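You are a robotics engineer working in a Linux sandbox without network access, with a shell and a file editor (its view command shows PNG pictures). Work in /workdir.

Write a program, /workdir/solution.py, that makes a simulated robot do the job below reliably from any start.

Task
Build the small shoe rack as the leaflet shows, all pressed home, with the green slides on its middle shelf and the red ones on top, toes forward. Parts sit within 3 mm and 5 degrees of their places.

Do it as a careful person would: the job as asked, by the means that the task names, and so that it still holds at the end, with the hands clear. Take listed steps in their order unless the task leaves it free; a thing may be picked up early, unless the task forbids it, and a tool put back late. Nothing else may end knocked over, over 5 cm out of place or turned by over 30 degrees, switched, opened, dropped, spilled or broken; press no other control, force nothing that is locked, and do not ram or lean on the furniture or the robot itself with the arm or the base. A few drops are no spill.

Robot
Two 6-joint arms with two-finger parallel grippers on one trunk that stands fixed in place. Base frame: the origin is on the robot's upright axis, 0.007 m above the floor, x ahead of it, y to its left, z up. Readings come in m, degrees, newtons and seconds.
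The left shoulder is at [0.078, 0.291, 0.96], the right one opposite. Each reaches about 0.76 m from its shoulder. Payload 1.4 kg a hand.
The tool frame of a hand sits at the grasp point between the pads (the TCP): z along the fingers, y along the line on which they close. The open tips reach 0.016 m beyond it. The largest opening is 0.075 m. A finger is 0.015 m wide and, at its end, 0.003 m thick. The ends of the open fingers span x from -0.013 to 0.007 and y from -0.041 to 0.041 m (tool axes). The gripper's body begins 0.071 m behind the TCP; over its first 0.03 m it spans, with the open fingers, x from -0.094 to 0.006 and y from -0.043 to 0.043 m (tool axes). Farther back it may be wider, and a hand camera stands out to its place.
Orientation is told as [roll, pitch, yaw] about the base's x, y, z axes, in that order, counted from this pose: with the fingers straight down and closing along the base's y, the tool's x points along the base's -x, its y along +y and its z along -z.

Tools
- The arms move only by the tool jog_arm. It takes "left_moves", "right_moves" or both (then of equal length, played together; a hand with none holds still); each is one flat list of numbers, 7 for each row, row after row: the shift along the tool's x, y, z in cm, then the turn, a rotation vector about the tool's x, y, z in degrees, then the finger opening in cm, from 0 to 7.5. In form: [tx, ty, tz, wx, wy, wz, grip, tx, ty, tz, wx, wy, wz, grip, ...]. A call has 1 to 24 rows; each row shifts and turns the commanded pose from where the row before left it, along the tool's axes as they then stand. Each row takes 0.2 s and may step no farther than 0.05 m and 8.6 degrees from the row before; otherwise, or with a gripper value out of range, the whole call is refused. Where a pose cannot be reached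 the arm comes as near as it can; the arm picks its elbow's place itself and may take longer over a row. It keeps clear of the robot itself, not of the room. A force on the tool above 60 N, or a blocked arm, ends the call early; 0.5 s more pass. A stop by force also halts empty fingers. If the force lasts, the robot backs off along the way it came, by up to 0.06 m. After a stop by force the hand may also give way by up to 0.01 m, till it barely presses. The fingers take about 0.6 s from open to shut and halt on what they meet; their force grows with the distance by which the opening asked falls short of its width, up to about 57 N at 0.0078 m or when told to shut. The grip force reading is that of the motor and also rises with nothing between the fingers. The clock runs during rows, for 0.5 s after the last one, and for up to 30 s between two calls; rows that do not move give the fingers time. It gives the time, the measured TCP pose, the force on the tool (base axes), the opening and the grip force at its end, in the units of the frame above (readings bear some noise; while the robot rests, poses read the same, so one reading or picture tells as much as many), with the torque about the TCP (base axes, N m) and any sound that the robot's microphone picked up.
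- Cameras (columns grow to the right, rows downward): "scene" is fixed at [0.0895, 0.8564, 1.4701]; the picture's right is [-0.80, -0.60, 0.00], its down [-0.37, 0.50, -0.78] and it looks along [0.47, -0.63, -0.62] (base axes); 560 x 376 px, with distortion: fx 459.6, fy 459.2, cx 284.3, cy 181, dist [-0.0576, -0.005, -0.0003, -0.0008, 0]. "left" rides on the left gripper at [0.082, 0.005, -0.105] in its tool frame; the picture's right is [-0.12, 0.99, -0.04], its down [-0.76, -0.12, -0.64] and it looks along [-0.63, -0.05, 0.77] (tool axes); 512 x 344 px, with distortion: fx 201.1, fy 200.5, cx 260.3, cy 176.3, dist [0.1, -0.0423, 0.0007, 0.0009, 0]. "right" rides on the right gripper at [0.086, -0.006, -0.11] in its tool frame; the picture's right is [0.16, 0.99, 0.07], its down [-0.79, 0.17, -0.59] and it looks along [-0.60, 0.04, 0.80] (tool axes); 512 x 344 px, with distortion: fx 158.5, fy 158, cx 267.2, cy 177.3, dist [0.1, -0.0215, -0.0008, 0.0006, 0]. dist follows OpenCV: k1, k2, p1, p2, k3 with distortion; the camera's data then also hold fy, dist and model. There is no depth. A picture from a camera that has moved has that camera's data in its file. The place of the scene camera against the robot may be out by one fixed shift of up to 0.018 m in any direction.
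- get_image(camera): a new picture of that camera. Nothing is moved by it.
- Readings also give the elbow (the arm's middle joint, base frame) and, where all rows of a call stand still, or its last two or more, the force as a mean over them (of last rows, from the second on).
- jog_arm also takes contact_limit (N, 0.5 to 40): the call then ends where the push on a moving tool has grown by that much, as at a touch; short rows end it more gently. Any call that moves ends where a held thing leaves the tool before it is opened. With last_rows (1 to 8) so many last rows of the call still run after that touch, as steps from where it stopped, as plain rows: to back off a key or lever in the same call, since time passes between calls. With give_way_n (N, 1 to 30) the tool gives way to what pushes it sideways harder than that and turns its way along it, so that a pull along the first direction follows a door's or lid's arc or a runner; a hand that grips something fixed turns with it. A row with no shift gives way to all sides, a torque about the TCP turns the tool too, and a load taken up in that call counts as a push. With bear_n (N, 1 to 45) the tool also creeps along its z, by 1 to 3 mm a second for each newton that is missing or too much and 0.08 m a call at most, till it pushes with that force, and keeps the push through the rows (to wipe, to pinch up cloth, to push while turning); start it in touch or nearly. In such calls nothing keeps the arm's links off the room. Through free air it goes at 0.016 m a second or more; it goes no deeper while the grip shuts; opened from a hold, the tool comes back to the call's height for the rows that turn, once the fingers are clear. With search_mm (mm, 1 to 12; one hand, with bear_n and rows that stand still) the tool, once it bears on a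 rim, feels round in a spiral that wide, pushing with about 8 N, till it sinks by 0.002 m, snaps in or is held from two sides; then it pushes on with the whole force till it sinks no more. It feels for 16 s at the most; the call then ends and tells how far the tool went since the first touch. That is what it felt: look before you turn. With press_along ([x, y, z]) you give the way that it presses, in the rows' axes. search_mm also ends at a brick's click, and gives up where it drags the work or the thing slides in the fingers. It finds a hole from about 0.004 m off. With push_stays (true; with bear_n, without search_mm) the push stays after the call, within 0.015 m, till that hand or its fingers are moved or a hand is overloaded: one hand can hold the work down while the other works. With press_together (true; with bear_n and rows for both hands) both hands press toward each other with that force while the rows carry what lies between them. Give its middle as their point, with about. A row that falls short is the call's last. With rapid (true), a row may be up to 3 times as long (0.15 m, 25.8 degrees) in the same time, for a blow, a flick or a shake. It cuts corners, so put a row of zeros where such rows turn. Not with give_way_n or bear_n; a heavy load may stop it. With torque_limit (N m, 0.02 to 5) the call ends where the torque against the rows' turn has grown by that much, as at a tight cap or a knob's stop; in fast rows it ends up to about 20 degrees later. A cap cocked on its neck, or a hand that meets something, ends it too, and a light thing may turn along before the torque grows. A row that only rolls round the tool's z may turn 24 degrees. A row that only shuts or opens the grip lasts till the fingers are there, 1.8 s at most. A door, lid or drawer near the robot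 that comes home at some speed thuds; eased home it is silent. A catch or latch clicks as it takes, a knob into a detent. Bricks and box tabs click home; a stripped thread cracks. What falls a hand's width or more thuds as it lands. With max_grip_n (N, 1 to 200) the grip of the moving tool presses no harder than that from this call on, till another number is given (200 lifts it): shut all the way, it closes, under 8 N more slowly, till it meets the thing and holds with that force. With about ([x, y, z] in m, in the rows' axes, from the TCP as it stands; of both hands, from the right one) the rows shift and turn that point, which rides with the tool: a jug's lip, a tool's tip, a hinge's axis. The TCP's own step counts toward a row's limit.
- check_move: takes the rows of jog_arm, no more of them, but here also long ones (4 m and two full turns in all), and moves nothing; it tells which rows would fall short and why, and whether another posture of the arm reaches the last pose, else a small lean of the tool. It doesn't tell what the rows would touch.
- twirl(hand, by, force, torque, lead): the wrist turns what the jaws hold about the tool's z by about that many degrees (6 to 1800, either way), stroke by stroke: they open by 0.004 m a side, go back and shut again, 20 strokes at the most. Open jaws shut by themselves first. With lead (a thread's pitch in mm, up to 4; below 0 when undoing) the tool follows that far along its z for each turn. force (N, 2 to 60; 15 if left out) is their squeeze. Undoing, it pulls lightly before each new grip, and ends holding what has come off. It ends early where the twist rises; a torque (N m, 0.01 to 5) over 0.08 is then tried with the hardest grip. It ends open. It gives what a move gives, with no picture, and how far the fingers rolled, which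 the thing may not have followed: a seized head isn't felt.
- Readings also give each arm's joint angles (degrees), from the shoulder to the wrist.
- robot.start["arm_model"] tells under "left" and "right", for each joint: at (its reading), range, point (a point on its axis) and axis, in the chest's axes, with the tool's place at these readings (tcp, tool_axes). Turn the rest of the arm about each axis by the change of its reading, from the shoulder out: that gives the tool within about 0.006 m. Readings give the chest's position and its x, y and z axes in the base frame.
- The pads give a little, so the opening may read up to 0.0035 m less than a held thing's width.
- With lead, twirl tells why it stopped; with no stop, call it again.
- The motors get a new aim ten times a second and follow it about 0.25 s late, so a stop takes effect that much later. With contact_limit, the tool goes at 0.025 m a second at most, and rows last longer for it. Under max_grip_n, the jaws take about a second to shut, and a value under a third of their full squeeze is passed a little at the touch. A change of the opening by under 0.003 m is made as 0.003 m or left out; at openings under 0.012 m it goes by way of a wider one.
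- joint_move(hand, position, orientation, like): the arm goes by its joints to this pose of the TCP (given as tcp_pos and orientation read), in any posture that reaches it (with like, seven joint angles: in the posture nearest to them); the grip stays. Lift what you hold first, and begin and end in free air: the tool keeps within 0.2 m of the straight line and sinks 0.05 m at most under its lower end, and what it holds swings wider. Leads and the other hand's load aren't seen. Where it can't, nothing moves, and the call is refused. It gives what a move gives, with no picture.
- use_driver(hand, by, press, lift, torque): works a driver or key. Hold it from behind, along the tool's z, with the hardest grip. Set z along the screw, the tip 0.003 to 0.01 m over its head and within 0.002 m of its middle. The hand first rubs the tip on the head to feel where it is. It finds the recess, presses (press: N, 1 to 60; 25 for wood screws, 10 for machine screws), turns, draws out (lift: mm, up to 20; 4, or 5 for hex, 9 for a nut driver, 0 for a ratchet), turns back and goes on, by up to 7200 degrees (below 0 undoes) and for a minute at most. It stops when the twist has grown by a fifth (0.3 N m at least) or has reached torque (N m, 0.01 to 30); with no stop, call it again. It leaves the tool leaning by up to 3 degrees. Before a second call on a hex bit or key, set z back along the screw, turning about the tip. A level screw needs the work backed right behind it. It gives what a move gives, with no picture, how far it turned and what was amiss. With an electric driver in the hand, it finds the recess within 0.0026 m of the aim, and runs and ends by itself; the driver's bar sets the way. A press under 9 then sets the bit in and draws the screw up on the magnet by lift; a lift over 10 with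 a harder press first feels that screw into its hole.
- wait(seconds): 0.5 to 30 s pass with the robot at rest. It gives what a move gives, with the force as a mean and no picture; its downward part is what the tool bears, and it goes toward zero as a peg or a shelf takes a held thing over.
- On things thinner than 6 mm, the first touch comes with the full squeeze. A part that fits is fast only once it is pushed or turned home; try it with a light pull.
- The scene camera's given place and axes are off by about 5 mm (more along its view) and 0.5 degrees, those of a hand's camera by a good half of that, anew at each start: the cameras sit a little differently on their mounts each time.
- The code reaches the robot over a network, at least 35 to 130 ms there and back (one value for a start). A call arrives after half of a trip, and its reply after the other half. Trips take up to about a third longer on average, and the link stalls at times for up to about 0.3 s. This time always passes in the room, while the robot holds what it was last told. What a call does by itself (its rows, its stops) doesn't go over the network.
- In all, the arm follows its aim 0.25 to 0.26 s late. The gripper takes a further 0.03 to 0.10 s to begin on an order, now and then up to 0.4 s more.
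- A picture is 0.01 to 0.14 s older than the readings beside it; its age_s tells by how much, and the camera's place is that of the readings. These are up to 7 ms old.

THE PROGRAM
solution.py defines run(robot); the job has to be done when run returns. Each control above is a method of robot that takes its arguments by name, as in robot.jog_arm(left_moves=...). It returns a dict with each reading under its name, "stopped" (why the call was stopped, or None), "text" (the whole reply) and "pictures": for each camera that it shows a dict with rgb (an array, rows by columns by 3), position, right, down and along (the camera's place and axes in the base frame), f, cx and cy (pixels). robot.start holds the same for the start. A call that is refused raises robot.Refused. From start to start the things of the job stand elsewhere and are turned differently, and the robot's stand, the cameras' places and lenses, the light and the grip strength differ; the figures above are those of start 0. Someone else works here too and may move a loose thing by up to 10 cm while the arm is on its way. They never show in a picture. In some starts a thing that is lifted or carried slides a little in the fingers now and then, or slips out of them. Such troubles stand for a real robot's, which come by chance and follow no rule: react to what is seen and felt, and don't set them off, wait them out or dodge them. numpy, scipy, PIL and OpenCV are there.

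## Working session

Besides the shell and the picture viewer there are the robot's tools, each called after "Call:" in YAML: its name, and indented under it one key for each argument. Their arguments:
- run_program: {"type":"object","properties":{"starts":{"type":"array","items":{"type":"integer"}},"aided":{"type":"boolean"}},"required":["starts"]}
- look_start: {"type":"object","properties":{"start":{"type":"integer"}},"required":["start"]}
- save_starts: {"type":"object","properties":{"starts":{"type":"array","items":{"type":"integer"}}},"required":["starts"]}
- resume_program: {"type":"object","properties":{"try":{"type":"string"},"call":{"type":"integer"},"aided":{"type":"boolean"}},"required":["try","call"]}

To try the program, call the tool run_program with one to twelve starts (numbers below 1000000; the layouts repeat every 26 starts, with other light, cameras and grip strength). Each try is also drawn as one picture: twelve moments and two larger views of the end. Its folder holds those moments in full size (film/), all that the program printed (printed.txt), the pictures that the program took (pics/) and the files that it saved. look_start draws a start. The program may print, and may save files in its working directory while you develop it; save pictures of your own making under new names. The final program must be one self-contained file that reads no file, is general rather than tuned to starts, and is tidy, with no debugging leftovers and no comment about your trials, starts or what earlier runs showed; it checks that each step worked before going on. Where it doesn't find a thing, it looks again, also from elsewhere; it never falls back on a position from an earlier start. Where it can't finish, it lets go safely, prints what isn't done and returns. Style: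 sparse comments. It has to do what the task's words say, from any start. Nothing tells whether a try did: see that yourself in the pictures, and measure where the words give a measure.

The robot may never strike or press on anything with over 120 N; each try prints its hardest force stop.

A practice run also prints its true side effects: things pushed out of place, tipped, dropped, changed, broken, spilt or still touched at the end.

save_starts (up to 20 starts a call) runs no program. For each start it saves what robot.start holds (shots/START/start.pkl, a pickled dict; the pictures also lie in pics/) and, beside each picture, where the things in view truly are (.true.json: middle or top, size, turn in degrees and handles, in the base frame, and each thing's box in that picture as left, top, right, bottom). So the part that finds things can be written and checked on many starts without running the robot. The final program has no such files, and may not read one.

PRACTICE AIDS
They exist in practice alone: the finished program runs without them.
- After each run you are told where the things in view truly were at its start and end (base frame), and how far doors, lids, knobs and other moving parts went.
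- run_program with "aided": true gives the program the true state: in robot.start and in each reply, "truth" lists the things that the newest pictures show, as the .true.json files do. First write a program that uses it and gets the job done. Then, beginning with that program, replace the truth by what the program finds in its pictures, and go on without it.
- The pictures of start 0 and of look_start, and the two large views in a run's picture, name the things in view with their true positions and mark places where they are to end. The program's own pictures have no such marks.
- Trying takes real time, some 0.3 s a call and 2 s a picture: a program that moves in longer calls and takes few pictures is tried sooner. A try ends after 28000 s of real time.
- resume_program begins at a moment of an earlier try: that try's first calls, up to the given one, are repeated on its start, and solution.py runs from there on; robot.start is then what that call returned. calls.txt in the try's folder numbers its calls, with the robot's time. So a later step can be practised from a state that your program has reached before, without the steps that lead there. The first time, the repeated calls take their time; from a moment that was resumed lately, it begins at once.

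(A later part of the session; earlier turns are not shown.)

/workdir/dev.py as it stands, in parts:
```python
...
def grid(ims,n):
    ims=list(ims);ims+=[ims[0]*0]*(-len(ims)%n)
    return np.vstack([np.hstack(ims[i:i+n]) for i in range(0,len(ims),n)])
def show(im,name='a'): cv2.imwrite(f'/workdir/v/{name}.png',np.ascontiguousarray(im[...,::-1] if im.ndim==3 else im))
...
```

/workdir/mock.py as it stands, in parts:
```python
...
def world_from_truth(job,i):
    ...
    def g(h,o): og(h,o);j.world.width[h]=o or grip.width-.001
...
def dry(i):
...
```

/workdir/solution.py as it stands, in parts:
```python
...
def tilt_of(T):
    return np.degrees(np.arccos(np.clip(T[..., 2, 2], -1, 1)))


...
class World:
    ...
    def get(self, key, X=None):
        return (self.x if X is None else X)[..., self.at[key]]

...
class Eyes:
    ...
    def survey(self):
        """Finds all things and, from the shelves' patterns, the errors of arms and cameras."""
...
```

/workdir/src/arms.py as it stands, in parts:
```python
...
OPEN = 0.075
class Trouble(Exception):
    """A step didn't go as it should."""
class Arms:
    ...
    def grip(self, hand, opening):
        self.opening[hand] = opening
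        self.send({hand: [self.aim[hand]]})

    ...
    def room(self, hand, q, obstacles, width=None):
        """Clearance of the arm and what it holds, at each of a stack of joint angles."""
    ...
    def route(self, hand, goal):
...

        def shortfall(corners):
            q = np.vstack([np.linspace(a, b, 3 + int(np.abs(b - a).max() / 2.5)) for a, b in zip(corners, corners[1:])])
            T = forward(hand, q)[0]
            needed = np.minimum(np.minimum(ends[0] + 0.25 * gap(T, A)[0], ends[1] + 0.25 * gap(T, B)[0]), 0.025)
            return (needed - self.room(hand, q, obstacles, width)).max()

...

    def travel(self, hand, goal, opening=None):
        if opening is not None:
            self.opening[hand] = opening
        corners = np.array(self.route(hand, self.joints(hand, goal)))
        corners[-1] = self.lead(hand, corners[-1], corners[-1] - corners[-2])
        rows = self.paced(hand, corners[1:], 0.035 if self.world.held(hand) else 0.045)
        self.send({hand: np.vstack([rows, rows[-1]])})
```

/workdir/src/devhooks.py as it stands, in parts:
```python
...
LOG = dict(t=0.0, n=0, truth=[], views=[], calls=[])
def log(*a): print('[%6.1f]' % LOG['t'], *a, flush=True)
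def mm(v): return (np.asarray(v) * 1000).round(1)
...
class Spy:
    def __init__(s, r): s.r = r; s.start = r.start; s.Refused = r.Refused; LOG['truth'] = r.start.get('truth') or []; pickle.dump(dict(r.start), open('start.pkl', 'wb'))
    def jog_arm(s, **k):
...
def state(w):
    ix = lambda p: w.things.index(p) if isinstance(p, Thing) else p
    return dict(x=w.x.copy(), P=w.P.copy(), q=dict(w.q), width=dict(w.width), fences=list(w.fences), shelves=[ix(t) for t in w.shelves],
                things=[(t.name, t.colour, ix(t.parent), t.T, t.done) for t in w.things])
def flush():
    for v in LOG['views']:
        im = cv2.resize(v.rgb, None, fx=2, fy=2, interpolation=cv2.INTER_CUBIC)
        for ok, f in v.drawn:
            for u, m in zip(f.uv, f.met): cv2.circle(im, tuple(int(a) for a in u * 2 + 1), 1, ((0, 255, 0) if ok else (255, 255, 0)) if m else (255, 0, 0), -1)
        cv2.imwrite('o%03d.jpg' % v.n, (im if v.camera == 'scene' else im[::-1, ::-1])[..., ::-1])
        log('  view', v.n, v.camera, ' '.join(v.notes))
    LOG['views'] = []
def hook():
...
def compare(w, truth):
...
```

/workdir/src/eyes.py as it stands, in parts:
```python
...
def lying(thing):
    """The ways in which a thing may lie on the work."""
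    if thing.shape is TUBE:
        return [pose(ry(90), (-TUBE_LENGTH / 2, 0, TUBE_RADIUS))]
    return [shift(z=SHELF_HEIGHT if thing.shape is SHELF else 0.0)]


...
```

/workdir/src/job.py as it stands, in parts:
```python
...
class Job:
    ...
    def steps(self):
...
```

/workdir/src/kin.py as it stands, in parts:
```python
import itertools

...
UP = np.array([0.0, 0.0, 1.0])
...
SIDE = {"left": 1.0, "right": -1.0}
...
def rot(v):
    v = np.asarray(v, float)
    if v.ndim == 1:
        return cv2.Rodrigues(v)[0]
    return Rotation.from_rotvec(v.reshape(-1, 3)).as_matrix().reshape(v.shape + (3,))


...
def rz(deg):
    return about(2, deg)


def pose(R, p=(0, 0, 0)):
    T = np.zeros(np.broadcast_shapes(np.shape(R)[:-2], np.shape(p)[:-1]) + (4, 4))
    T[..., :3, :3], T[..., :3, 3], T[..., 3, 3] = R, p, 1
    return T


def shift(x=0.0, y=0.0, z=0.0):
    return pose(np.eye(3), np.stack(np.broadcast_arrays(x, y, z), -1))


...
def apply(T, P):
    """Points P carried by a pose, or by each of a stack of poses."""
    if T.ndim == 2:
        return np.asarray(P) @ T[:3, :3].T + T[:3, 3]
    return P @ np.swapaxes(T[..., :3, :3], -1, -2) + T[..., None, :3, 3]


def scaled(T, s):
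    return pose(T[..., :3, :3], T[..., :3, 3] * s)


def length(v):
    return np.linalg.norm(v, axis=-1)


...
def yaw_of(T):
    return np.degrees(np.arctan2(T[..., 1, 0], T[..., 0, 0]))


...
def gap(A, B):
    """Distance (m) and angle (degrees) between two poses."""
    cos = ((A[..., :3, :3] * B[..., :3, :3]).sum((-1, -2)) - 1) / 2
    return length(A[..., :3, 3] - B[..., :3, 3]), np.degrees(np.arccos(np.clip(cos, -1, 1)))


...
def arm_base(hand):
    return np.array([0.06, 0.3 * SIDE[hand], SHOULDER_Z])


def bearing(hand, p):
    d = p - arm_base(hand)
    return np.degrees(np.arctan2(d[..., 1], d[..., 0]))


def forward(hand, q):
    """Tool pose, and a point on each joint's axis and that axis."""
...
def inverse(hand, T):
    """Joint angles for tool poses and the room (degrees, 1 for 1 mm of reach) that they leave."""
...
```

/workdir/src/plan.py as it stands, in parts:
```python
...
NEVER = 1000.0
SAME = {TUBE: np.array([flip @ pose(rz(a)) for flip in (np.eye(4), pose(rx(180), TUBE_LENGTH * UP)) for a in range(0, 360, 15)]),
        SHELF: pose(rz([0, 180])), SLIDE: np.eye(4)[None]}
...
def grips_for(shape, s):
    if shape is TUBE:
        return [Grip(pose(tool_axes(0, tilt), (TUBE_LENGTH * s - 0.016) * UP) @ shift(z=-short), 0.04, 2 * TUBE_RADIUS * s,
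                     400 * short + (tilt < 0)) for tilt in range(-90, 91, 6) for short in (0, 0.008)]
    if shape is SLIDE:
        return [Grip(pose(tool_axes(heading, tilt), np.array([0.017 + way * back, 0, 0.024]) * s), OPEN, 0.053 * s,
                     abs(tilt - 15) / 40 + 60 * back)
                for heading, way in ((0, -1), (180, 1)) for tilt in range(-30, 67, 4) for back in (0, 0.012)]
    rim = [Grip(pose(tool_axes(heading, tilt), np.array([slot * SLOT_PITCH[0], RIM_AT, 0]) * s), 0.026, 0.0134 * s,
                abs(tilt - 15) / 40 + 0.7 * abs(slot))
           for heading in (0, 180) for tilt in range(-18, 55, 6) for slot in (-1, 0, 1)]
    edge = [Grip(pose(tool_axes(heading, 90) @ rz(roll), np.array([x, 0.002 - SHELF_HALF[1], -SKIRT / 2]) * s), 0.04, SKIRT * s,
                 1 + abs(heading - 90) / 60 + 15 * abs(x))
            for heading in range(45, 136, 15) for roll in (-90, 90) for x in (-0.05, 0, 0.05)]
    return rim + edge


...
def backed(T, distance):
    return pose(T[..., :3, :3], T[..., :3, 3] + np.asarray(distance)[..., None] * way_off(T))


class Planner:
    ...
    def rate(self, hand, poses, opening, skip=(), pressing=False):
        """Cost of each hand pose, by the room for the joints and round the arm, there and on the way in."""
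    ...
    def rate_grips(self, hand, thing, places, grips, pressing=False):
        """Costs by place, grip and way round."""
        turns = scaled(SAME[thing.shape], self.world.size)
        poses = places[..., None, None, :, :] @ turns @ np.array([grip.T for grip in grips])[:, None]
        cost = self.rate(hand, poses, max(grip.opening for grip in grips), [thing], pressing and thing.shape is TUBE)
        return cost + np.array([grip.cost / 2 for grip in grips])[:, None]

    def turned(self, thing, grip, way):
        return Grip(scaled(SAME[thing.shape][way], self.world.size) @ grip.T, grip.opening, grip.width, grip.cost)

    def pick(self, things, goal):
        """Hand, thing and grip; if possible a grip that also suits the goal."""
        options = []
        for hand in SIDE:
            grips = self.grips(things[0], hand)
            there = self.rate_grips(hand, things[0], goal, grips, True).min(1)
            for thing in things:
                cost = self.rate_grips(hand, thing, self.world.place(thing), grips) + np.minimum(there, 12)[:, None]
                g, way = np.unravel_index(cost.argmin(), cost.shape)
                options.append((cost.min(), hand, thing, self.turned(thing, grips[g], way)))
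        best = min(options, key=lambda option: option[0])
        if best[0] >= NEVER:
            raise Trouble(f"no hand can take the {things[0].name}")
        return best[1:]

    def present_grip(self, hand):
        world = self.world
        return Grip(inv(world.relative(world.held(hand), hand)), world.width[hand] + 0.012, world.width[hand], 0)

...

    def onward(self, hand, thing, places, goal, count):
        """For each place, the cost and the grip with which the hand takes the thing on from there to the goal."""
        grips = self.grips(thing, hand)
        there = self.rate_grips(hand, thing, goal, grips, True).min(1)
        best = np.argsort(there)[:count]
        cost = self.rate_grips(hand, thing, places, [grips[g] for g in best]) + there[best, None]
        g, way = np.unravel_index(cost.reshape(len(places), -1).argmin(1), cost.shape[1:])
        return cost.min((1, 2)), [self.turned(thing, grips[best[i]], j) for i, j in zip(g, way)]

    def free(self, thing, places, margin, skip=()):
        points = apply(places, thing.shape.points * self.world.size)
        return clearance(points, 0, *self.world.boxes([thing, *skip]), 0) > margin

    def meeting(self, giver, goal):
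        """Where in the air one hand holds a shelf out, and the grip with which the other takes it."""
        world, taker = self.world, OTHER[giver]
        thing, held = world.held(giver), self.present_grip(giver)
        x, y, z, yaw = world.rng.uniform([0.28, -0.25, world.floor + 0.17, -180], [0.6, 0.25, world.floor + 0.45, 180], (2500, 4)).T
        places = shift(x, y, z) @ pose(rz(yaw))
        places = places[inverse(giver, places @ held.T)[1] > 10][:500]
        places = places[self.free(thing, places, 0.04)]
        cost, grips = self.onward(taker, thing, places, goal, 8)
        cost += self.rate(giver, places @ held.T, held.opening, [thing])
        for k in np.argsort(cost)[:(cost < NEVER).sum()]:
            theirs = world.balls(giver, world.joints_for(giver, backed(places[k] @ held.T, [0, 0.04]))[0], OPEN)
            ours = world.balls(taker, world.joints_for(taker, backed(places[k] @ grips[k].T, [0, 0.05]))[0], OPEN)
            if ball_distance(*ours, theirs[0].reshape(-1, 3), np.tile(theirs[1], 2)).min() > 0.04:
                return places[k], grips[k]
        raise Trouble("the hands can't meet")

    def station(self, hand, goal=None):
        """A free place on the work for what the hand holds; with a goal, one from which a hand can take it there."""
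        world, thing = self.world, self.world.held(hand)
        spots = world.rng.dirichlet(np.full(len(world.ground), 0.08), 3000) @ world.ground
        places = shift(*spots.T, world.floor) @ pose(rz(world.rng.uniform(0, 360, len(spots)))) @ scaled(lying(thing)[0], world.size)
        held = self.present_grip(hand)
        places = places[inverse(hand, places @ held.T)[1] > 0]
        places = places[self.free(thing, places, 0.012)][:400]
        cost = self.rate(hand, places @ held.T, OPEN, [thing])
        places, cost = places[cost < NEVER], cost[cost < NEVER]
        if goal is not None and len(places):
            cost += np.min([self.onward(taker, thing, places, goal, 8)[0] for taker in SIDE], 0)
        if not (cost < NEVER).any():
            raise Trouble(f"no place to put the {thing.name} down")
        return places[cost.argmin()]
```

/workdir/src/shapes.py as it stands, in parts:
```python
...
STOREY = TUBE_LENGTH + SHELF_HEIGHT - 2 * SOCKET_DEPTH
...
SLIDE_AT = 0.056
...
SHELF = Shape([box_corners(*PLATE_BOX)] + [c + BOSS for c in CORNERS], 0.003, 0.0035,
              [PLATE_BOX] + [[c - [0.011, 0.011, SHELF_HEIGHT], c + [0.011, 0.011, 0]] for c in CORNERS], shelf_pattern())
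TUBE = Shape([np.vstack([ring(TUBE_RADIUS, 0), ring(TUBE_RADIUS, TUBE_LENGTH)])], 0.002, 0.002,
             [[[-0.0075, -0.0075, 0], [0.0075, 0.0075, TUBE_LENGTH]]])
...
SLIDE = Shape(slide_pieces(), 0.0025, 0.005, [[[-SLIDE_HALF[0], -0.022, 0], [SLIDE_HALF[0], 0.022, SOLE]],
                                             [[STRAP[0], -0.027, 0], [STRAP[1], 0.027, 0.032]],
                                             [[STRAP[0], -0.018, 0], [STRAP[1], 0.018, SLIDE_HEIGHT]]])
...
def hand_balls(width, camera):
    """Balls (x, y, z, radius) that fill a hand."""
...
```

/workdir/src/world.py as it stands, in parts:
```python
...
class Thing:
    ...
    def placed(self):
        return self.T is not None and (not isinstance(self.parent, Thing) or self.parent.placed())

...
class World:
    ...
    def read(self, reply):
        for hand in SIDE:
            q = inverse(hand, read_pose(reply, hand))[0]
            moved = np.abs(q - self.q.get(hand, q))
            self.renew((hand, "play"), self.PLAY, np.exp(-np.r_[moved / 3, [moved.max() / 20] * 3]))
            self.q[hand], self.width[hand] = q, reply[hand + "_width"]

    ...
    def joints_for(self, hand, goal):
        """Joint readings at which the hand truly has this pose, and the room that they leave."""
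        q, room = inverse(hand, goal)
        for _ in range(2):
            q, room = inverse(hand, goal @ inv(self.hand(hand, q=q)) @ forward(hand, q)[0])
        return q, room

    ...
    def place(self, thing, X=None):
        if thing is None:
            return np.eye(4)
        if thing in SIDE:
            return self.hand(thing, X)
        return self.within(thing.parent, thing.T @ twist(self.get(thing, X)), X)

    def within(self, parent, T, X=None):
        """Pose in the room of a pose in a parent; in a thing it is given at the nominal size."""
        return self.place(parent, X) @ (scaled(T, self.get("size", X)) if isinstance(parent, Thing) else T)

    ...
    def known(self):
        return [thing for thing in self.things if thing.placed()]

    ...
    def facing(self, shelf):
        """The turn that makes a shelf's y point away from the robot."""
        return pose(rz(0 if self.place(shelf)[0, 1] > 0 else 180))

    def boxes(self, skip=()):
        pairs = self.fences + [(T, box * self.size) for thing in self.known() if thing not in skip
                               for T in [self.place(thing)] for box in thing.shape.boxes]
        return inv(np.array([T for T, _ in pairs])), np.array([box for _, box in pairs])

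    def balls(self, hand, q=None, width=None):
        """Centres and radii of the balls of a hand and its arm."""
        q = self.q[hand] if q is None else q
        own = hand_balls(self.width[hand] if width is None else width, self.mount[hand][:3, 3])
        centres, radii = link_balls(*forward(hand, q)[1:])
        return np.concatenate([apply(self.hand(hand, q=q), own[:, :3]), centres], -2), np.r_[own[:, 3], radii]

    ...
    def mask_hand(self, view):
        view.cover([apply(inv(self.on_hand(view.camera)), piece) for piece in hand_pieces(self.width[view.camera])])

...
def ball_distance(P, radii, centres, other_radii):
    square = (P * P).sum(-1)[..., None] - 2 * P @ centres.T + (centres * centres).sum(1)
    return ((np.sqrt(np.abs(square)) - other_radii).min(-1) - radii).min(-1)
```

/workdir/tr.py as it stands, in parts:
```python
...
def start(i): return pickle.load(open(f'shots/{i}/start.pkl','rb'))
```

```bash
cd /workdir && cat > t1.py <<'E'
exec(open('mock.py').read().split("if __name__")[0])
j=dry(0);w=j.world;p=j.planner;b,c,k=w.shelves
goal=w.within(b,shift(z=STOREY));h='right'
G=grips_for(SHELF,w.size)
poses=goal@SAME[SHELF]@np.array([g.T for g in G])[:,None];q,room=inverse(h,poses)
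print(room[:78].max(1).reshape(2,-1,3).round().transpose(0,2,1))
print(room[78:].max(1).reshape(-1,6).round().T)
print(q[78:].reshape(-1,6,2,6)[3,1::3].round())
world=w;giver=h;taker='left';self=p
thing, held = world.held(giver), self.present_grip(giver)
x, y, z, yaw = world.rng.uniform([0.28, -0.25, world.floor + 0.17, -180], [0.6, 0.25, world.floor + 0.45, 180], (2500, 4)).T
places = shift(x, y, z) @ pose(rz(yaw))
places = places[inverse(giver, places @ held.T)[1] > 10][:500];print(len(places))
places = places[self.free(thing, places, 0.04)];print(len(places))
cost, grips = self.onward(taker, thing, places, goal, 8);print((cost<NEVER).sum())
cost += self.rate(giver, places @ held.T, held.opening, [thing]);print((cost<NEVER).sum())
for k in np.argsort(cost)[:(cost < NEVER).sum()][:12]:
    theirs = world.balls(giver, world.joints_for(giver, backed(places[k] @ held.T, [0, 0.04]))[0], OPEN)
    ours = world.balls(taker, world.joints_for(taker, backed(places[k] @ grips[k].T, [0, 0.05]))[0], OPEN)
    print(cost[k].round(1),places[k][:3,3],yaw_of(places[k]).round(),grips[k].T[:3,3],held.T[:3,3],ball_distance(*ours, theirs[0].reshape(-1, 3), np.tile(theirs[1], 2)).min().round(3))
E
python t1.py | sed 's/np.int64//g'
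```

```text
0 r41 l29 r17 l11 r17 <the hands can't meet> <the hands can't meet> 92s sim 3s cpu
[[[ -92.  -79.  -66.  -53.  -39.  -26.  -12.    2.   16.   30.   38.   46.   40.]
  [ -98. -110. -101.  -86.  -71.  -56.  -40.  -25.   -9.    7.   22.   38.   43.]
  [ -79.  -90. -100. -112. -106.  -90.  -73.  -55.  -38.  -21.   -4.   14.   31.]]

 [[   1.    0.   -1.   -9.  -19.  -33.  -47.  -62.  -76.  -90. -103.  -95.  -80.]
  [  -5.   -5.  -18.  -33.  -49.  -64.  -80.  -96. -111. -101.  -88.  -75.  -62.]
  [ -16.  -32.  -48.  -65.  -82.  -99. -116. -106.  -94.  -83.  -71.  -60.  -48.]]]
[[-196.   -7.   13.   28.   23.   17.   13.]
 [-156.    1.   16.   23.   15.   10.    6.]
 [-117.    4.   19.   16.    8.    3.    0.]
 [-111.   -1.   16.   17.   13.   12.   13.]
 [ -72.    1.   16.   10.    6.    6.    8.]
 [ -71.    5.    9.    3.    0.    1.    4.]]
[[[ 58.  61.  94. -65. -56. -90.]
  [ 25.  95.  14. 162.  23.  90.]]

 [[ 52.  53. 116. -78. -50.  90.]
  [ 31.  94.  14. 162.  29. -90.]]]
180
124
56
45
5.1 [ 0.3195 -0.1662  0.9273] 76.0 [0.     0.0633 0.    ] [-0.     -0.0633  0.002 ] -0.013
5.1 [ 0.2967 -0.0254  0.9574] 72.0 [0.     0.0633 0.    ] [-0.     -0.0633  0.002 ] 0.001
5.2 [ 0.319  -0.176   0.9377] 60.0 [0.     0.0633 0.    ] [-0.     -0.0633  0.002 ] 0.002
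5.2 [ 0.2869 -0.1897  0.9523] 71.0 [0.     0.0633 0.    ] [-0.     -0.0633  0.002 ] 0.005
5.2 [0.2969 0.0368 0.9432] 79.0 [0.     0.0633 0.    ] [-0.     -0.0633  0.002 ] 0.001
5.2 [ 0.309  -0.1727  0.9547] 72.0 [0.     0.0633 0.    ] [-0.     -0.0633  0.002 ] 0.005
5.3 [ 0.3976 -0.1332  0.92  ] -57.0 [-0.     -0.0633  0.    ] [-0.     -0.0633  0.002 ] -0.074
5.3 [ 0.3939 -0.019   0.9547] -9.0 [-0.     -0.0633  0.    ] [-0.     -0.0633  0.002 ] -0.057
5.3 [0.3283 0.0352 0.9406] 61.0 [0.     0.0633 0.    ] [-0.     -0.0633  0.002 ] -0.011
5.4 [ 0.2943 -0.0776  0.9593] -20.0 [-0.     -0.0633  0.    ] [-0.     -0.0633  0.002 ] -0.054
5.4 [ 0.3874 -0.1511  0.9313] -52.0 [-0.     -0.0633  0.    ] [-0.     -0.0633  0.002 ] -0.075
5.5 [ 0.2849 -0.1242  0.9594] 102.0 [0.     0.0633 0.    ] [-0.     -0.0633  0.002 ] -0.027
```

```bash
cd /workdir && python - <<'E'
p='/workdir/src/plan.py';s=open(p).read()
i=s.index('    def onward');j=s.index('    def free')
s=s[:i]+'''    def onward(self, hand, thing, places, goal, count):
        """The best grips for the goal, and the costs of taking the thing on to it from each of the places."""
        grips = self.grips(thing, hand)
        there = self.rate_grips(hand, thing, goal, grips, True).min(1)
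        best = np.argsort(there)[:np.clip((there < NEVER).sum(), 1, count)]
        grips = [grips[g] for g in best]
        return grips, self.rate_grips(hand, thing, places, grips) + there[best, None]

'''+s[j:]
i=s.index('        cost, grips = self.onward(taker');j=s.index('        raise Trouble("the hands')
s=s[:i]+'''        grips, cost = self.onward(taker, thing, places, goal, 40)
        cost += self.rate(giver, places @ held.T, held.opening, [thing])[:, None, None]
        balls = {hand: hand_balls(OPEN, world.mount[hand][:3, 3]) for hand in SIDE}
        poses = SAME[SHELF] @ np.array([grip.T for grip in grips])[:, None]
        apart = ball_distance(apply(poses, balls[taker][:, :3]), balls[taker][:, 3], apply(held.T, balls[giver][:, :3]), balls[giver][:, 3])
        cost += NEVER * (apart < 0.05)
        for k, g, way in zip(*np.unravel_index(np.argsort(cost, None)[:(cost < NEVER).sum()], cost.shape)):
            theirs = world.balls(giver, world.joints_for(giver, backed(places[k] @ held.T, [0, 0.04]))[0], OPEN)
            ours = world.balls(taker, world.joints_for(taker, backed(places[k] @ poses[g, way], [0, 0.05]))[0], OPEN)
            if ball_distance(*ours, theirs[0].reshape(-1, 3), np.tile(theirs[1], 2)).min() > 0.04:
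                return places[k], self.turned(thing, grips[g], way)
'''+s[j:]
s=s.replace("self.onward(taker, thing, places, goal, 8)[0] for","self.onward(taker, thing, places, goal, 8)[1].min((1, 2)) for")
open(p,'w').write(s)
E
(python mock.py $(seq 0 12) > v/m1.txt 2>&1 & python mock.py $(seq 13 25) > v/m2.txt 2>&1; wait); cat v/m1.txt v/m2.txt
```

```text
0 r41 l29 r17 l11 r17 l90 | l37 | l13 <no place to put the green slide down> <no place to put the green slide down> 143s sim 5s cpu
1 l53 r29 l23 r11 l17 r90 | l13 l42 | r17 <no place to put the green slide down> <no place to put the green slide down> 170s sim 6s cpu
2 l47 r41 l17 r11 l41 | r37 | r13 <no place to put the green slide down> <no place to put the green slide down> 130s sim 7s cpu
3 l47 l29 l23 l11 l17 | l25 l30 | r25 <no place to put the green slide down> <no place to put the green slide down> 128s sim 5s cpu
4 l47 r47 l17 r17 r47 | l13 <no place to put the green slide down> <no place to put the green slide down> 107s sim 5s cpu
5 l41 r23 l17 r11 l41 | r25 | l29 <no place to put the green slide down> l42 | l71 r41 l35 r23 r47 | l13 <no clear way for the arm> r45 | r5 <no place to put the red slide down> <no place to put the red slide down> 302s sim 17s cpu
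6 l23 r23 l11 r11 l17 | l13 l26 | r21 <no place to put the green slide down> <no place to put the green slide down> 142s sim 6s cpu
7 r41 l29 r11 l11 l41 | r13 <no place to put the green slide down> <no place to put the green slide down> 108s sim 4s cpu
8 l35 r11 l11 r11 r41 | l33 | r13 l25 | l47 r29 l29 r29 l17 r90 | l49 | r5 <no clear way for the arm> l45 | 326s sim 17s cpu
9 l29 r23 l11 r11 r41 | r25 | r-14 l25 | l47 r29 l23 r29 l11 <no clear way for the arm> <the hands can't meet> 236s sim 14s cpu
10 r35 l29 r11 l11 l41 | l29 | <no hand can take the green slide> <no hand can take the green slide> 117s sim 5s cpu
11 l17 r17 l11 r11 l23 | l37 | l17 l22 | l35 r35 l23 r23 r47 | r13 r46 | r29 l37 | 315s sim 14s cpu
12 r29 l29 r11 l11 l41 | r13 <no clear way for the arm> r29 | <no hand can take the green slide> <no hand can take the green slide> 134s sim 14s cpu
13 l41 r35 l11 r11 l41 | l13 l46 | l37 l34 | l65 r41 l35 r29 r47 <no clear way for the arm> | r13 <no place to put the red slide down> <no place to put the red slide down> 276s sim 17s cpu
14 r41 r29 r17 r11 r0 | l17 <no place to put the green slide down> <no place to put the green slide down> 93s sim 4s cpu
15 l29 l41 l11 l17 r47 | l25 | r13 l21 | l41 r71 l23 l35 l17 r90 | l21 l46 | r25 l41 | 334s sim 15s cpu
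16 l29 r17 l11 r11 l35 | r25 | l29 | l47 r35 l29 r23 r41 | r45 | l45 | 264s sim 11s cpu
17 l17 l23 l11 l11 l-6 | l17 | r13 <no place to put the green slide down> <no place to put the green slide down> 111s sim 4s cpu
18 l29 r29 l11 r11 l41 | r13 <no place to put the green slide down> <no place to put the green slide down> 113s sim 5s cpu
19 r41 r17 l17 r11 r42 | r18 | r13 <no place to put the green slide down> r26 | r71 r29 l35 r29 r47 | l13 <no clear way for the arm> <no clear way for the arm> 254s sim 16s cpu
20 r41 r54 r11 r23 r17 l90 | r29 | l13 <no place to put the green slide down> <no place to put the green slide down> 129s sim 4s cpu
21 l29 l17 r11 l11 l23 | l22 | r17 <no place to put the green slide down> <no place to put the green slide down> 122s sim 7s cpu
22 l29 l17 l11 l11 l29 | l21 | r13 <no place to put the green slide down> <no place to put the green slide down> 113s sim 5s cpu
23 l35 r35 l11 r11 l41 | r41 | r25 <no place to put the green slide down> <no place to put the green slide down> 130s sim 8s cpu
24 l35 r41 l11 r11 l17 | r13 <no place to put the green slide down> <no place to put the green slide down> 112s sim 5s cpu
25 l29 r29 l11 l11 r35 | l25 | l29 <no place to put the green slide down> <no place to put the green slide down> 123s sim 5s cpu
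```

```bash
cd /workdir && cat > t1.py <<'E'
exec(open('mock.py').read().split("if __name__")[0])
ims=[]
for i in range(26):
    job=Job(type('R',(),dict(start=start(i))));world_from_truth(job,i);w=job.world
    im=np.full((190,300,3),255,np.uint8);f=lambda P:np.int32(np.c_[150-P[:,1]*210,190-P[:,0]*210])
    cv2.polylines(im,[cv2.convexHull(f(w.ground))],True,(190,190,190))
    for t in w.known():
        if t.shape is TUBE: continue
        c=dict(blue=(0,0,255),cream=(170,170,90),pink=(255,120,220),green=(0,160,0),red=(255,0,0),wood=(120,70,0))[t.colour]
        cv2.polylines(im,[cv2.convexHull(f(apply(w.place(t),t.shape.points*w.size)))],True,c)
        if t.shape is SLIDE: cv2.circle(im,tuple(f(apply(w.place(t),[[.045,0,0]]))[0]),3,c,-1)
    for h in SIDE: cv2.circle(im,tuple(f(arm_base(h)[None])[0]),4,(0,0,0),-1)
    cv2.putText(im,str(i),(3,15),0,.5,(0,0,0));im[0]=im[:,0]=200;ims.append(im)
show(grid(ims,5))
j=dry(4);world=w=j.world;self=j.planner;hand='left';thing=w.held(hand);goal=w.within(w.shelves[1],w.facing(w.shelves[1])@pose(rz(-90),(SLIDE_AT,0,0)))
spots = world.rng.dirichlet(np.full(len(world.ground), 0.08), 3000) @ world.ground
places = shift(*spots.T, world.floor) @ pose(rz(world.rng.uniform(0, 360, len(spots)))) @ scaled(lying(thing)[0], world.size)
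held = self.present_grip(hand)
places = places[inverse(hand, places @ held.T)[1] > 0];print(len(places))
places = places[self.free(thing, places, 0.012)][:400];print(len(places))
cost = self.rate(hand, places @ held.T, OPEN, [thing]);print((cost<NEVER).sum())
for h in SIDE:
    G=self.grips(thing,h);print(h,self.rate_grips(h,thing,goal,G).min(1).reshape(2,-1,2)[1].T.clip(0,99).round())
E
python t1.py
```

```text
4 l47 r47 l17 r17 r47 | l13 <no place to put the green slide down> <no place to put the green slide down> 107s sim 5s cpu
580
2
1
left [[99. 99. 99. 99. 99. 99. 99. 99. 99. 99. 99. 99. 99. 99. 99. 99. 99. 99. 99. 99.  3.  2.  2.  2.  3.]
 [99. 99. 99. 99. 99. 99. 99. 99. 99. 99. 99. 99. 99. 99. 99. 99. 99. 99. 99. 99.  3.  3.  3.  3.  4.]]
right [[99. 99. 99. 99. 99. 99. 99. 99. 99. 99. 99. 99. 99. 99. 99. 99. 99. 99. 99.  2.  2.  2.  2.  3. 99.]
 [99. 99. 99. 99. 99. 99. 99. 99. 99. 99. 99. 99. 99. 99. 99. 99. 99. 99.  3.  3.  3.  3.  3.  4. 99.]]
```

View /workdir/v/a.png

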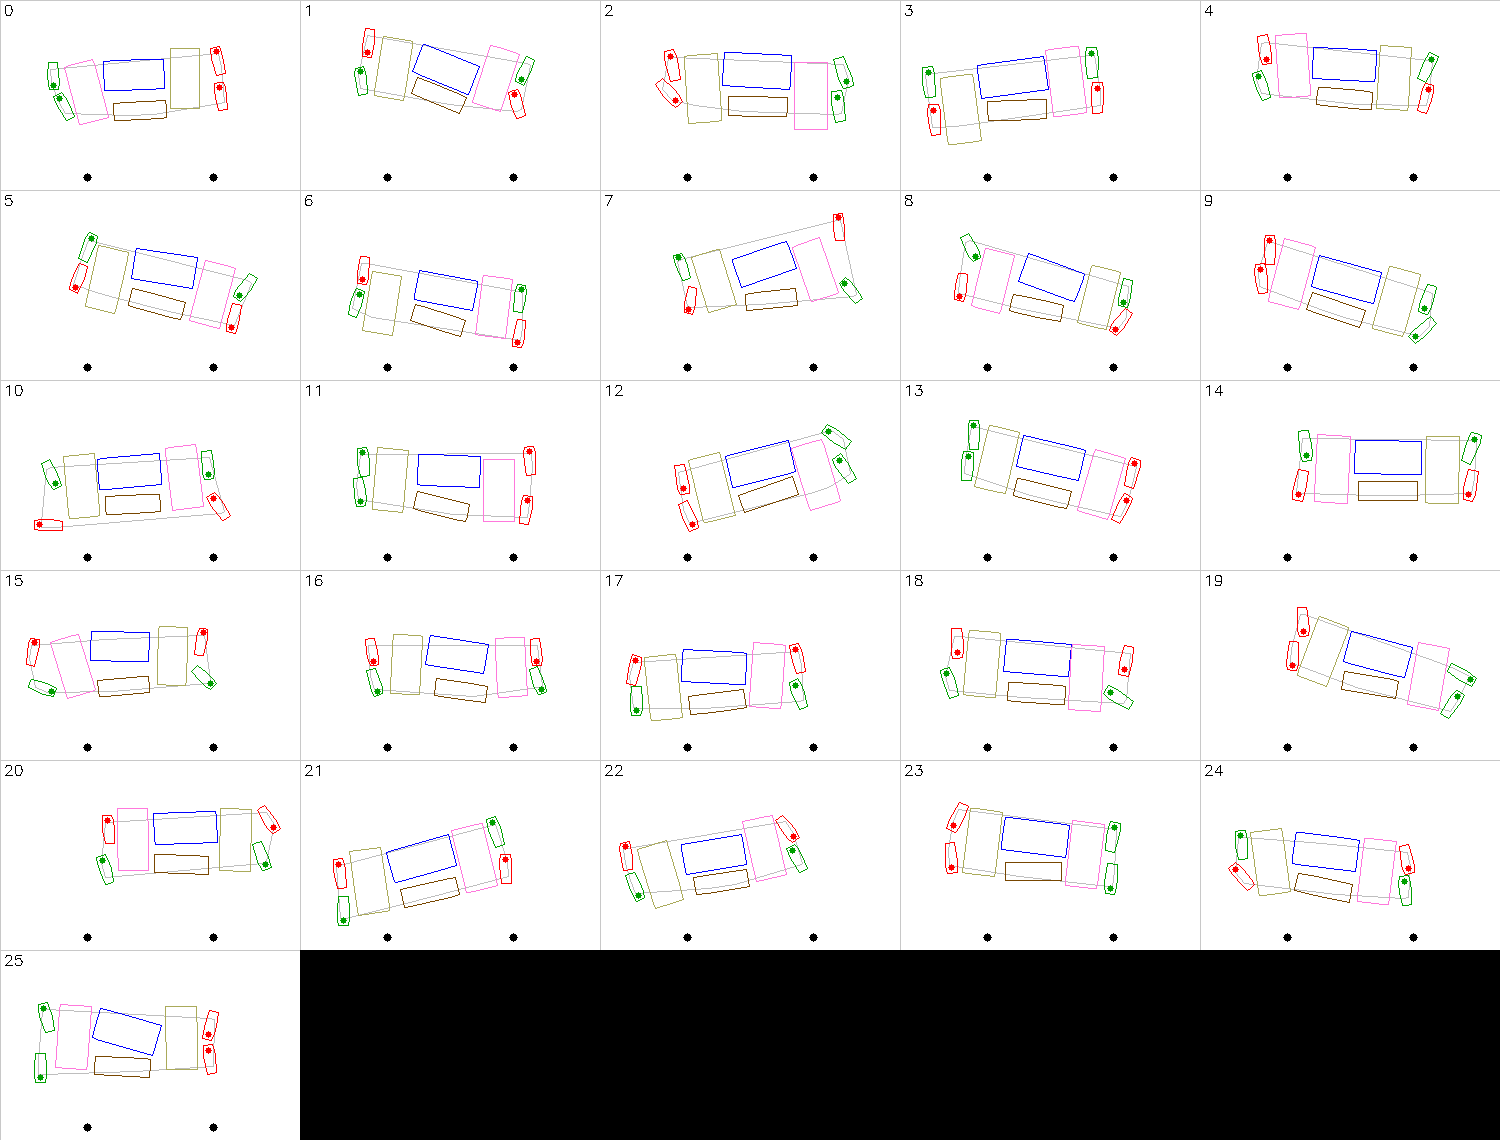

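```bash
cd /workdir && python - <<'E'
p='/workdir/src/arms.py';s=open(p).read()
i=s.index('        def shortfall(corners)');j=s.index('    def travel')
s=s[:i]+'''        def shortfall(q):
            T = forward(hand, q)[0]
            needed = np.minimum(np.minimum(ends[0] + 0.25 * gap(T, A)[0], ends[1] + 0.25 * gap(T, B)[0]), 0.022)
            return needed - self.room(hand, q, obstacles, width)

        n = 500
        vias = forward(hand, start + world.rng.choice([0, 0, 0.3, 0.5, 0.7, 1, 1], (n, 1)) * (goal - start))[0]
        size = world.rng.uniform(0.1, 1.6, (n, 1))
        vias[:, :3, 3] += size * world.rng.normal([-0.04, 0, 0.07], 0.06, (n, 3))
        outward = rz(bearing(hand, vias[:, :3, 3]))[..., 1] * world.rng.normal(-0.1, 0.2, (n, 1))
        vias[:, :3, :3] = rot(size * (outward + world.rng.normal(0, 0.3, (n, 1)) * UP)) @ vias[:, :3, :3]
        q, room = inverse(hand, vias)
        q = q[room > 5]
        nodes = np.vstack([start, goal, q[shortfall(q) < 0][:100]])

        @functools.cache
        def blocked(i, j):
            return shortfall(np.linspace(nodes[i], nodes[j], 3 + int(np.abs(nodes[j] - nodes[i]).max() / 2.5))).max()

        far = length((nodes[:, None] - nodes) * [1, 1, 1, 0.6, 0.5, 0.3]) + 10 * (1 - np.eye(len(nodes)))
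        for allowed in (0, 0.012):
            for i, j in zip(*np.unravel_index(np.argsort(far[0][:, None] + far + far[1], None), far.shape)):
                if blocked(0, i) <= allowed and blocked(j, 1) <= allowed and blocked(i, j) <= allowed:
                    return nodes[list(dict.fromkeys([0, i, j, 1]))]
        raise Trouble("no clear way for the arm")

'''+s[j:]
open(p,'w').write(s)
p='/workdir/src/kin.py';s=open(p).read()
s=s.replace("import itertools","import functools\nimport itertools");open(p,'w').write(s)
p='/workdir/src/plan.py';s=open(p).read()
s=s.replace('''* s), OPEN, 0.053 * s,
                     abs(tilt - 15) / 40 + 60 * back)
                for heading, way in ((0, -1), (180, 1)) for tilt in range(-30, 67, 4) for back in (0, 0.012)]''','''* s), 0.06 * s, 0.055 * s,
                     abs(tilt - 15) / 40 + 60 * back)
                for heading, way in ((0, -1), (180, 1)) for tilt in (-20, 0, 15, 25, *range(33, 75, 4)) for back in (0, 0.012)]''')
i=s.index('    def pick');j=s.index('    def present_grip')
s=s[:i]+'''    def pick(self, things, goal):
        """The hand, thing and grip that get to the goal with the least trouble."""
        options = []
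        grips = {hand: self.grips(things[0], hand) for hand in SIDE}
        ahead = {hand: self.rate_grips(hand, things[0], goal, grips[hand], True).min(1) for hand in SIDE}
        if things[0].shape is SLIDE:
            ahead = self.relay(things[0], goal)[0]
        for hand, thing in itertools.product(SIDE, things):
            cost = self.rate_grips(hand, thing, self.world.place(thing), grips[hand]) + np.minimum(ahead[hand], 30)[:, None]
            g, way = np.unravel_index(cost.argmin(), cost.shape)
            options.append((cost.min(), hand, thing, self.turned(thing, grips[hand][g], way)))
        best = min(options, key=lambda option: option[0])
        if best[0] >= NEVER:
            raise Trouble(f"no hand can take the {things[0].name}")
        return best[1:]

'''+s[j:]
i=s.index('    def station')
s=s[:i]+'''    def stations(self, thing):
        """Free places to put a thing down: on the work, or on the block or a shelf that lies there."""
        world, n = self.world, 1500
        hull = cv2.convexHull(np.float32(world.ground))
        spots = world.rng.uniform(world.ground.min(0), world.ground.max(0), (n, 2))
        spots = [[*spot, world.floor] for spot in spots if cv2.pointPolygonTest(hull, tuple(spot), False) > 0]
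        for support in world.shelves[1:] + [world.block]:
            if thing.shape is SLIDE and support.placed() and support.parent is None:
                top = support.shape.boxes[0, 1] * world.size
                spots += list(apply(world.place(support), top * world.rng.uniform([-0.7, -0.4, 1], [0.7, 0.4, 1], (n // 15, 3))))
        places = pose(rz(world.rng.uniform(0, 360, len(spots))), spots) @ scaled(lying(thing)[0], world.size)
        return places[self.free(thing, shift(z=0.01) @ places, 0.008)]

    def relay(self, thing, goal):
        """Costs of getting to the goal, by way of places to grip anew: for each hand's grips, and for those places."""
        places, direct, here = self.stations(thing), {}, {}
        for hand in SIDE:
            grips = self.grips(thing, hand)
            direct[hand] = self.rate_grips(hand, thing, goal, grips, True).min(-1)
            here[hand] = self.rate_grips(hand, thing, places, grips).min(-1)
        ahead = direct
        for _ in range(3):
            onward = 2 + np.min([(here[hand] + ahead[hand]).min(1) for hand in SIDE], 0)
            ahead = {hand: np.minimum(direct[hand], (here[hand] + onward[:, None]).min(0, initial=NEVER)) for hand in SIDE}
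        return ahead, places, onward

    def station(self, hand, goal=None):
        """Where to put down what the hand holds; with a goal, on the way there."""
        thing = self.world.held(hand)
        places, onward = (self.stations(thing), 0) if goal is None else self.relay(thing, goal)[1:]
        held = self.present_grip(hand)
        cost = onward + self.rate(hand, places @ held.T, held.opening, [thing])
        if not (cost < NEVER).any():
            raise Trouble(f"no place to put the {thing.name} down")
        return places[cost.argmin()]
'''
open(p,'w').write(s)
E
(python mock.py $(seq 0 12) > v/m1.txt 2>&1 & python mock.py $(seq 13 25) > v/m2.txt 2>&1; wait); cat v/m1.txt v/m2.txt
```

```text
0 r41 l29 r17 l11 r17 l90 | l36 | l14 l25 | r77 l42 r29 l24 l17 r90 | r14 l56 | r32 l44 | 372s sim 49s cpu
1 l53 r29 l23 r11 l17 r90 | r14 l44 | l14 l37 | l78 r42 l42 r30 r17 l90 | l44 l56 | r14 l48 | 368s sim 45s cpu
2 l47 r41 l17 r11 l41 | r36 | r14 l48 | l77 r71 l35 r29 r17 l90 | l14 r56 | l24 r14 l60 | 374s sim 63s cpu
3 l47 l29 l23 l11 l17 | r24 l32 | l24 l25 | r83 l41 l41 l23 r17 l90 | r14 l52 | l14 l45 | 340s sim 34s cpu
4 l47 r47 l17 r17 r47 | l0 l57 | r24 l40 | l77 r71 l35 r41 l17 r90 | r14 <no place to put the red slide down> <no place to put the red slide down> 300s sim 26s cpu
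5 l41 r23 l17 r11 l41 | r24 | l32 r37 | l71 r41 l35 r23 r47 | l14 r48 | r0 l56 | 335s sim 52s cpu
6 l23 r23 l11 r11 l17 | l14 l25 | r24 l24 | l29 r29 l23 r41 r17 <the hands can't meet> l90 | l48 | r-20 l40 | 334s sim 40s cpu
7 r41 l29 r11 l11 l41 | r14 r33 | l32 r32 | r71 l47 r30 l29 r17 l90 | l14 r48 | <no hand can take the red slide> <no hand can take the red slide> 324s sim 28s cpu
8 l35 r11 l11 r11 r41 | l32 | r14 l24 | l47 r29 l29 r29 l17 r90 | l48 | r0 l44 | 319s sim 39s cpu
9 l29 r23 l11 r11 r41 | r24 | r-20 l24 | l47 r29 l23 r29 l11 <the hands can't meet> r90 | l0 r56 | l32 l41 | 343s sim 59s cpu
10 r35 l29 r11 l11 l41 | l32 | r14 l24 | r47 l30 r29 l23 r47 | r14 l48 | l14 l41 | 322s sim 48s cpu
11 l17 r17 l11 r11 l23 | l36 | l14 l25 | l35 r35 l23 r23 r47 | r14 l57 | r32 l45 | 323s sim 72s cpu
12 r29 l29 r11 l11 l41 | r14 r25 | <no hand can take the green slide> <no hand can take the green slide> 125s sim 9s cpu
13 l41 r35 l11 r11 l41 | l40 r37 | l36 l33 | l65 r41 l35 r29 r47 | r14 l61 | r24 l57 | 355s sim 84s cpu
14 r41 r29 r17 r11 r0 | l14 r24 | r36 r25 | l83 r53 r41 r29 l17 r90 | r44 | l14 r52 | 318s sim 36s cpu
15 l29 l41 l11 l17 r47 | l24 | r14 l24 | l41 r71 l23 l35 l17 r90 | r24 l44 | l24 l37 | 323s sim 47s cpu
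16 l29 r17 l11 r11 l35 | r24 | l32 | l47 r35 l29 r23 r41 | r48 | l48 | 261s sim 21s cpu
17 l17 l23 l11 l11 l-6 | l14 | r14 l24 | l29 l42 l17 l23 r17 l90 | r24 l44 | l14 l37 | 315s sim 34s cpu
18 l29 r29 l11 r11 l41 | r14 l32 | l14 l25 | l41 r47 l23 r29 r47 | l48 | r14 <no clear way for the arm> l44 | 324s sim 62s cpu
19 r41 r17 l17 r11 r42 | r15 | r14 r25 | r71 r29 l35 r29 r47 | l14 r44 | l32 r52 | 303s sim 51s cpu
20 r41 r54 r11 r23 r17 l90 | r32 | l14 r36 | r59 r71 r29 r42 l17 r90 | l24 r44 | <no hand can take the red slide> <no hand can take the red slide> 298s sim 21s cpu
21 l29 l17 r11 l11 l23 | l25 | r24 l14 | r53 l23 r29 l17 l54 | r14 l48 | l24 l37 | 325s sim 41s cpu
22 l29 l17 l11 l11 l29 | l24 | r14 l24 | l41 l23 l29 l18 l54 | r14 l48 | l24 l33 | 298s sim 46s cpu
23 l35 r35 l11 r11 l41 | r40 | r24 l24 | l65 r65 l29 r35 r53 | l14 l56 | l48 | 302s sim 53s cpu
24 l35 r41 l11 r11 l17 | r14 l24 | l14 l15 | l35 r41 l23 l29 r47 <no clear way for the arm> <no clear way for the arm> 256s sim 33s cpu
25 l29 r29 l11 l11 r35 | l24 | l32 l25 | l47 r47 l29 l29 l17 r90 | r14 l45 | r14 l44 | 331s sim 48s cpu
```

```bash
cd /workdir && python - <<'E'
p='/workdir/src/devhooks.py';s=open(p).read()
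s=s.replace("def log(*a): print('[%6.1f]' % LOG['t'], *a, flush=True)","def log(*a): print('[%5.0f #%d]' % (LOG['t'], len(LOG['calls'])), *a, file=open('log.txt', 'a'))")
s=s.replace("fences=list(w.fences),","fences=list(w.fences), ground=getattr(w, 'ground', None),")
s=s.replace("pickle.dump(dict(r.start), open('start.pkl', 'wb'))","")
s+='''
def set_state(w, d):
    th = lambda p: w.things[p] if isinstance(p, int) else p
    w.x, w.P, w.q, w.width, w.fences, w.ground = d['x'].copy(), d['P'].copy(), dict(d['q']), dict(d['width']), list(d['fences']), d['ground']
    w.shelves = [th(i) for i in d['shelves']]
    for t, (t.name, t.colour, p, t.T, t.done) in zip(w.things, d['things']): t.parent = th(p)
def checkpoint(job, name):
    a = job.arms; log('CHECKPOINT', name)
    pickle.dump(dict(state=state(job.world), arms={k: v for k, v in vars(a).items() if k not in ('robot', 'world')}, start={k: v for k, v in a.robot.start.items() if k != 'truth'}, call=len(LOG['calls'])), open('c%s.pkl' % name, 'wb'))
def dev_job(robot):
    hook(); robot = Spy(robot)
    if 'RESUME' not in globals():
        job = Job(robot); job.eyes.survey(); flush()
        if robot.start.get('truth'): log(compare(job.world, robot.start['truth']), job.world.size)
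        return job
    import base64, zlib
    c = pickle.loads(zlib.decompress(base64.b64decode(RESUME))); robot.start = c['start']; LOG['calls'] = [None] * c['call']
    job = Job(robot)
    for h in SIDE: job.world.mask_hand(job.world.lens[h])
    set_state(job.world, c['state']); vars(job.arms).update(c['arms'])
    return job
def trace(cls, *names):
    def wrap_(f, n):
        def g(s, *a, **k):
            flush(); log('>', n, *[x if isinstance(x, str) else '%s%d' % (x.name, s.world.things.index(x)) if isinstance(x, Thing) else 'tilt %.0f' % (180 - tilt_of(x.T)) if isinstance(x, Grip) else '' for x in a])
            return f(s, *a, **k)
        return g
    for n in names: setattr(cls, n, wrap_(getattr(cls, n), n))
def finish():
    flush(); pickle.dump(LOG['calls'], open('calls.pkl', 'wb')); print('t %.0f cpu %.0f calls %d' % (LOG['t'], time.process_time(), len(LOG['calls'])))
'''
open(p,'w').write(s)
E
cat > build.py <<'E'
"""build.py [experiment.py [checkpoint.pkl]]"""
import sys,base64,zlib,pickle
s=''.join(open(f'/workdir/src/{m}.py').read() for m in 'kin shapes cam world arms eyes plan job'.split())
if len(sys.argv)>1:
    s+=open('/workdir/src/devhooks.py').read()+open(sys.argv[1]).read()
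    if len(sys.argv)>2:
        b=open(sys.argv[2],'rb').read();s+='\nRESUME = %r\n'%base64.b64encode(zlib.compress(b));print('call',pickle.loads(b)['call'])
else:
    s=''.join(l for l in s.splitlines(True) if not l.lstrip().startswith('log('))
compile(s,'solution.py','exec');open('/workdir/solution.py','w').write(s)
E
cat > x1.py <<'E'
FIRST, LAST = 0, 4
def run(robot):
    trace(Job, 'take', 'watch', 'release', 'hand_over', 'put_down')
    try:
        job = dev_job(robot)
        for n, (name, f, a) in list(enumerate(job.steps()))[FIRST:LAST]:
            checkpoint(job, n); log('STEP', n, name); f(*a)
        checkpoint(job, LAST)
    except Exception: log(traceback.format_exc()); print(traceback.format_exc()[-300:])
    finish()
E
python build.py x1.py; git add -A >/dev/null; git commit -qm "planner, job skeleton" 2>&1 | tail -1
```

```text
bash: line 191: git: command not foundbash: git: command not found
```

Call:
run_program:
  starts: [16,4]
  aided: true

```text
start 16: the program ran to its end; ended at 40 s after 24 calls; force stops 0; side effects: none; picture: runs/011_start16/film.png
truly, at the start (base frame, m): small blue shelf middle [0.502, -0.034, 0.773], turned -99.0 degrees; small green slide middle [0.371, 0.358, 0.783], turned -164.0 degrees; small green slide middle [0.377, -0.418, 0.783], turned -160.0 degrees; small red slide middle [0.514, 0.371, 0.783], turned -170.0 degrees; small red slide middle [0.513, -0.41, 0.783], turned -175.0 degrees; small cream shelf middle [0.454, 0.208, 0.773], turned 177.0 degrees; small pink shelf middle [0.442, -0.291, 0.773], turned -177.0 degrees; short tube middle [0.338, -0.153, 0.824], turned 118.0 degrees; short tube middle [0.293, -0.147, 0.824], turned 150.0 degrees; short tube middle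 [0.347, -0.088, 0.824], turned 60.0 degrees; short tube middle [0.303, -0.082, 0.824], turned 57.0 degrees; short tube middle [0.356, -0.023, 0.824], turned 167.0 degrees; short tube middle [0.312, -0.016, 0.824], turned -151.0 degrees; short tube middle [0.366, 0.042, 0.824], turned -37.0 degrees; short tube middle [0.321, 0.049, 0.824], turned 80.0 degrees; tube block middle [0.33, -0.052, 0.771], turned 82.0 degrees
truly, at the end (base frame, m): small blue shelf middle [0.502, -0.034, 0.773], turned -99.0 degrees; small green slide middle [0.371, 0.358, 0.783], turned -164.0 degrees; small green slide middle [0.377, -0.418, 0.783], turned -160.0 degrees; small red slide middle [0.514, 0.371, 0.783], turned -170.0 degrees; small red slide middle [0.513, -0.41, 0.783], turned -175.0 degrees; small cream shelf middle [0.454, 0.208, 0.773], turned 177.0 degrees; small pink shelf middle [0.442, -0.291, 0.773], turned -177.0 degrees; short tube middle [0.338, -0.153, 0.824], turned 118.0 degrees; short tube middle [0.293, -0.147, 0.824], turned 150.0 degrees; short tube middle [0.347, -0.088, 0.824], turned 60.0 degrees; short tube middle [0.303, -0.082, 0.824], turned 57.0 degrees; short tube middle [0.356, -0.023, 0.824], turned 167.0 degrees; short tube middle [0.312, -0.016, 0.824], turned -151.0 degrees; short tube middle [0.366, 0.042, 0.824], turned -37.0 degrees; short tube middle [0.321, 0.049, 0.824], turned 80.0 degrees; tube block middle [0.33, -0.052, 0.771], turned 82.0 degrees
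~~~~^^^^^^^^^^^^^^^^^^^
  File "solution.py", line 1697, in g
    return f(s, *a, **k)
  File "solution.py", line 1476, in take
    check()
    ~~~~~^^
  File "solution.py", line 1466, in check
    raise Trouble(f"the {thing.name} isn't where it was")
<run_path>.Trouble: the tube isn't where it was

t 40 cpu 18 calls 24

start 4: the program ran to its end; ended at 26 s after 19 calls; force stops 0; side effects: none; picture: runs/011_start4/film.png
truly, at the start (base frame, m): small blue shelf middle [0.597, 0.027, 0.772], turned -93.0 degrees; small green slide middle [0.497, 0.421, 0.782], turned 20.0 degrees; small green slide middle [0.583, -0.37, 0.782], turned -26.0 degrees; small red slide middle [0.436, -0.361, 0.782], turned -15.0 degrees; small red slide middle [0.668, 0.406, 0.782], turned -171.0 degrees; small cream shelf middle [0.533, -0.21, 0.772], turned -3.0 degrees; small pink shelf middle [0.592, 0.272, 0.772], turned -176.0 degrees; short tube middle [0.45, -0.081, 0.827], turned -48.0 degrees; short tube middle [0.402, -0.076, 0.827], turned 36.0 degrees; short tube middle [0.456, -0.011, 0.827], turned 125.0 degrees; short tube middle [0.408, -0.006, 0.827], turned -21.0 degrees; short tube middle [0.463, 0.059, 0.827], turned 8.0 degrees; short tube middle [0.415, 0.063, 0.827], turned -116.0 degrees; short tube middle [0.47, 0.129, 0.827], turned 24.0 degrees; short tube middle [0.422, 0.133, 0.827], turned -103.0 degrees; tube block middle [0.436, 0.026, 0.77], turned 85.0 degrees
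truly, at the end (base frame, m): small blue shelf middle [0.597, 0.027, 0.772], turned -93.0 degrees; small green slide middle [0.497, 0.421, 0.782], turned 20.0 degrees; small green slide middle [0.583, -0.37, 0.782], turned -26.0 degrees; small red slide middle [0.436, -0.361, 0.782], turned -15.0 degrees; small red slide middle [0.668, 0.406, 0.782], turned -171.0 degrees; small cream shelf middle [0.533, -0.21, 0.772], turned -3.0 degrees; small pink shelf middle [0.592, 0.272, 0.772], turned -176.0 degrees; short tube middle [0.45, -0.081, 0.827], turned -48.0 degrees; short tube middle [0.402, -0.076, 0.827], turned 36.0 degrees; short tube middle [0.456, -0.011, 0.827], turned 125.0 degrees; short tube middle [0.408, -0.006, 0.827], turned -21.0 degrees; short tube middle [0.463, 0.059, 0.827], turned 8.0 degrees; short tube middle [0.415, 0.063, 0.827], turned -116.0 degrees; short tube middle [0.47, 0.129, 0.827], turned 24.0 degrees; short tube middle [0.422, 0.133, 0.827], turned -103.0 degrees; tube block middle [0.436, 0.026, 0.77], turned 85.0 degrees
~~~~^^^^^^^^^^^^^^^^^^^
  File "solution.py", line 1697, in g
    return f(s, *a, **k)
  File "solution.py", line 1476, in take
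    check()
    ~~~~~^^
  File "solution.py", line 1466, in check
    raise Trouble(f"the {thing.name} isn't where it was")
<run_path>.Trouble: the tube isn't where it was

t 26 cpu 10 calls 19
```

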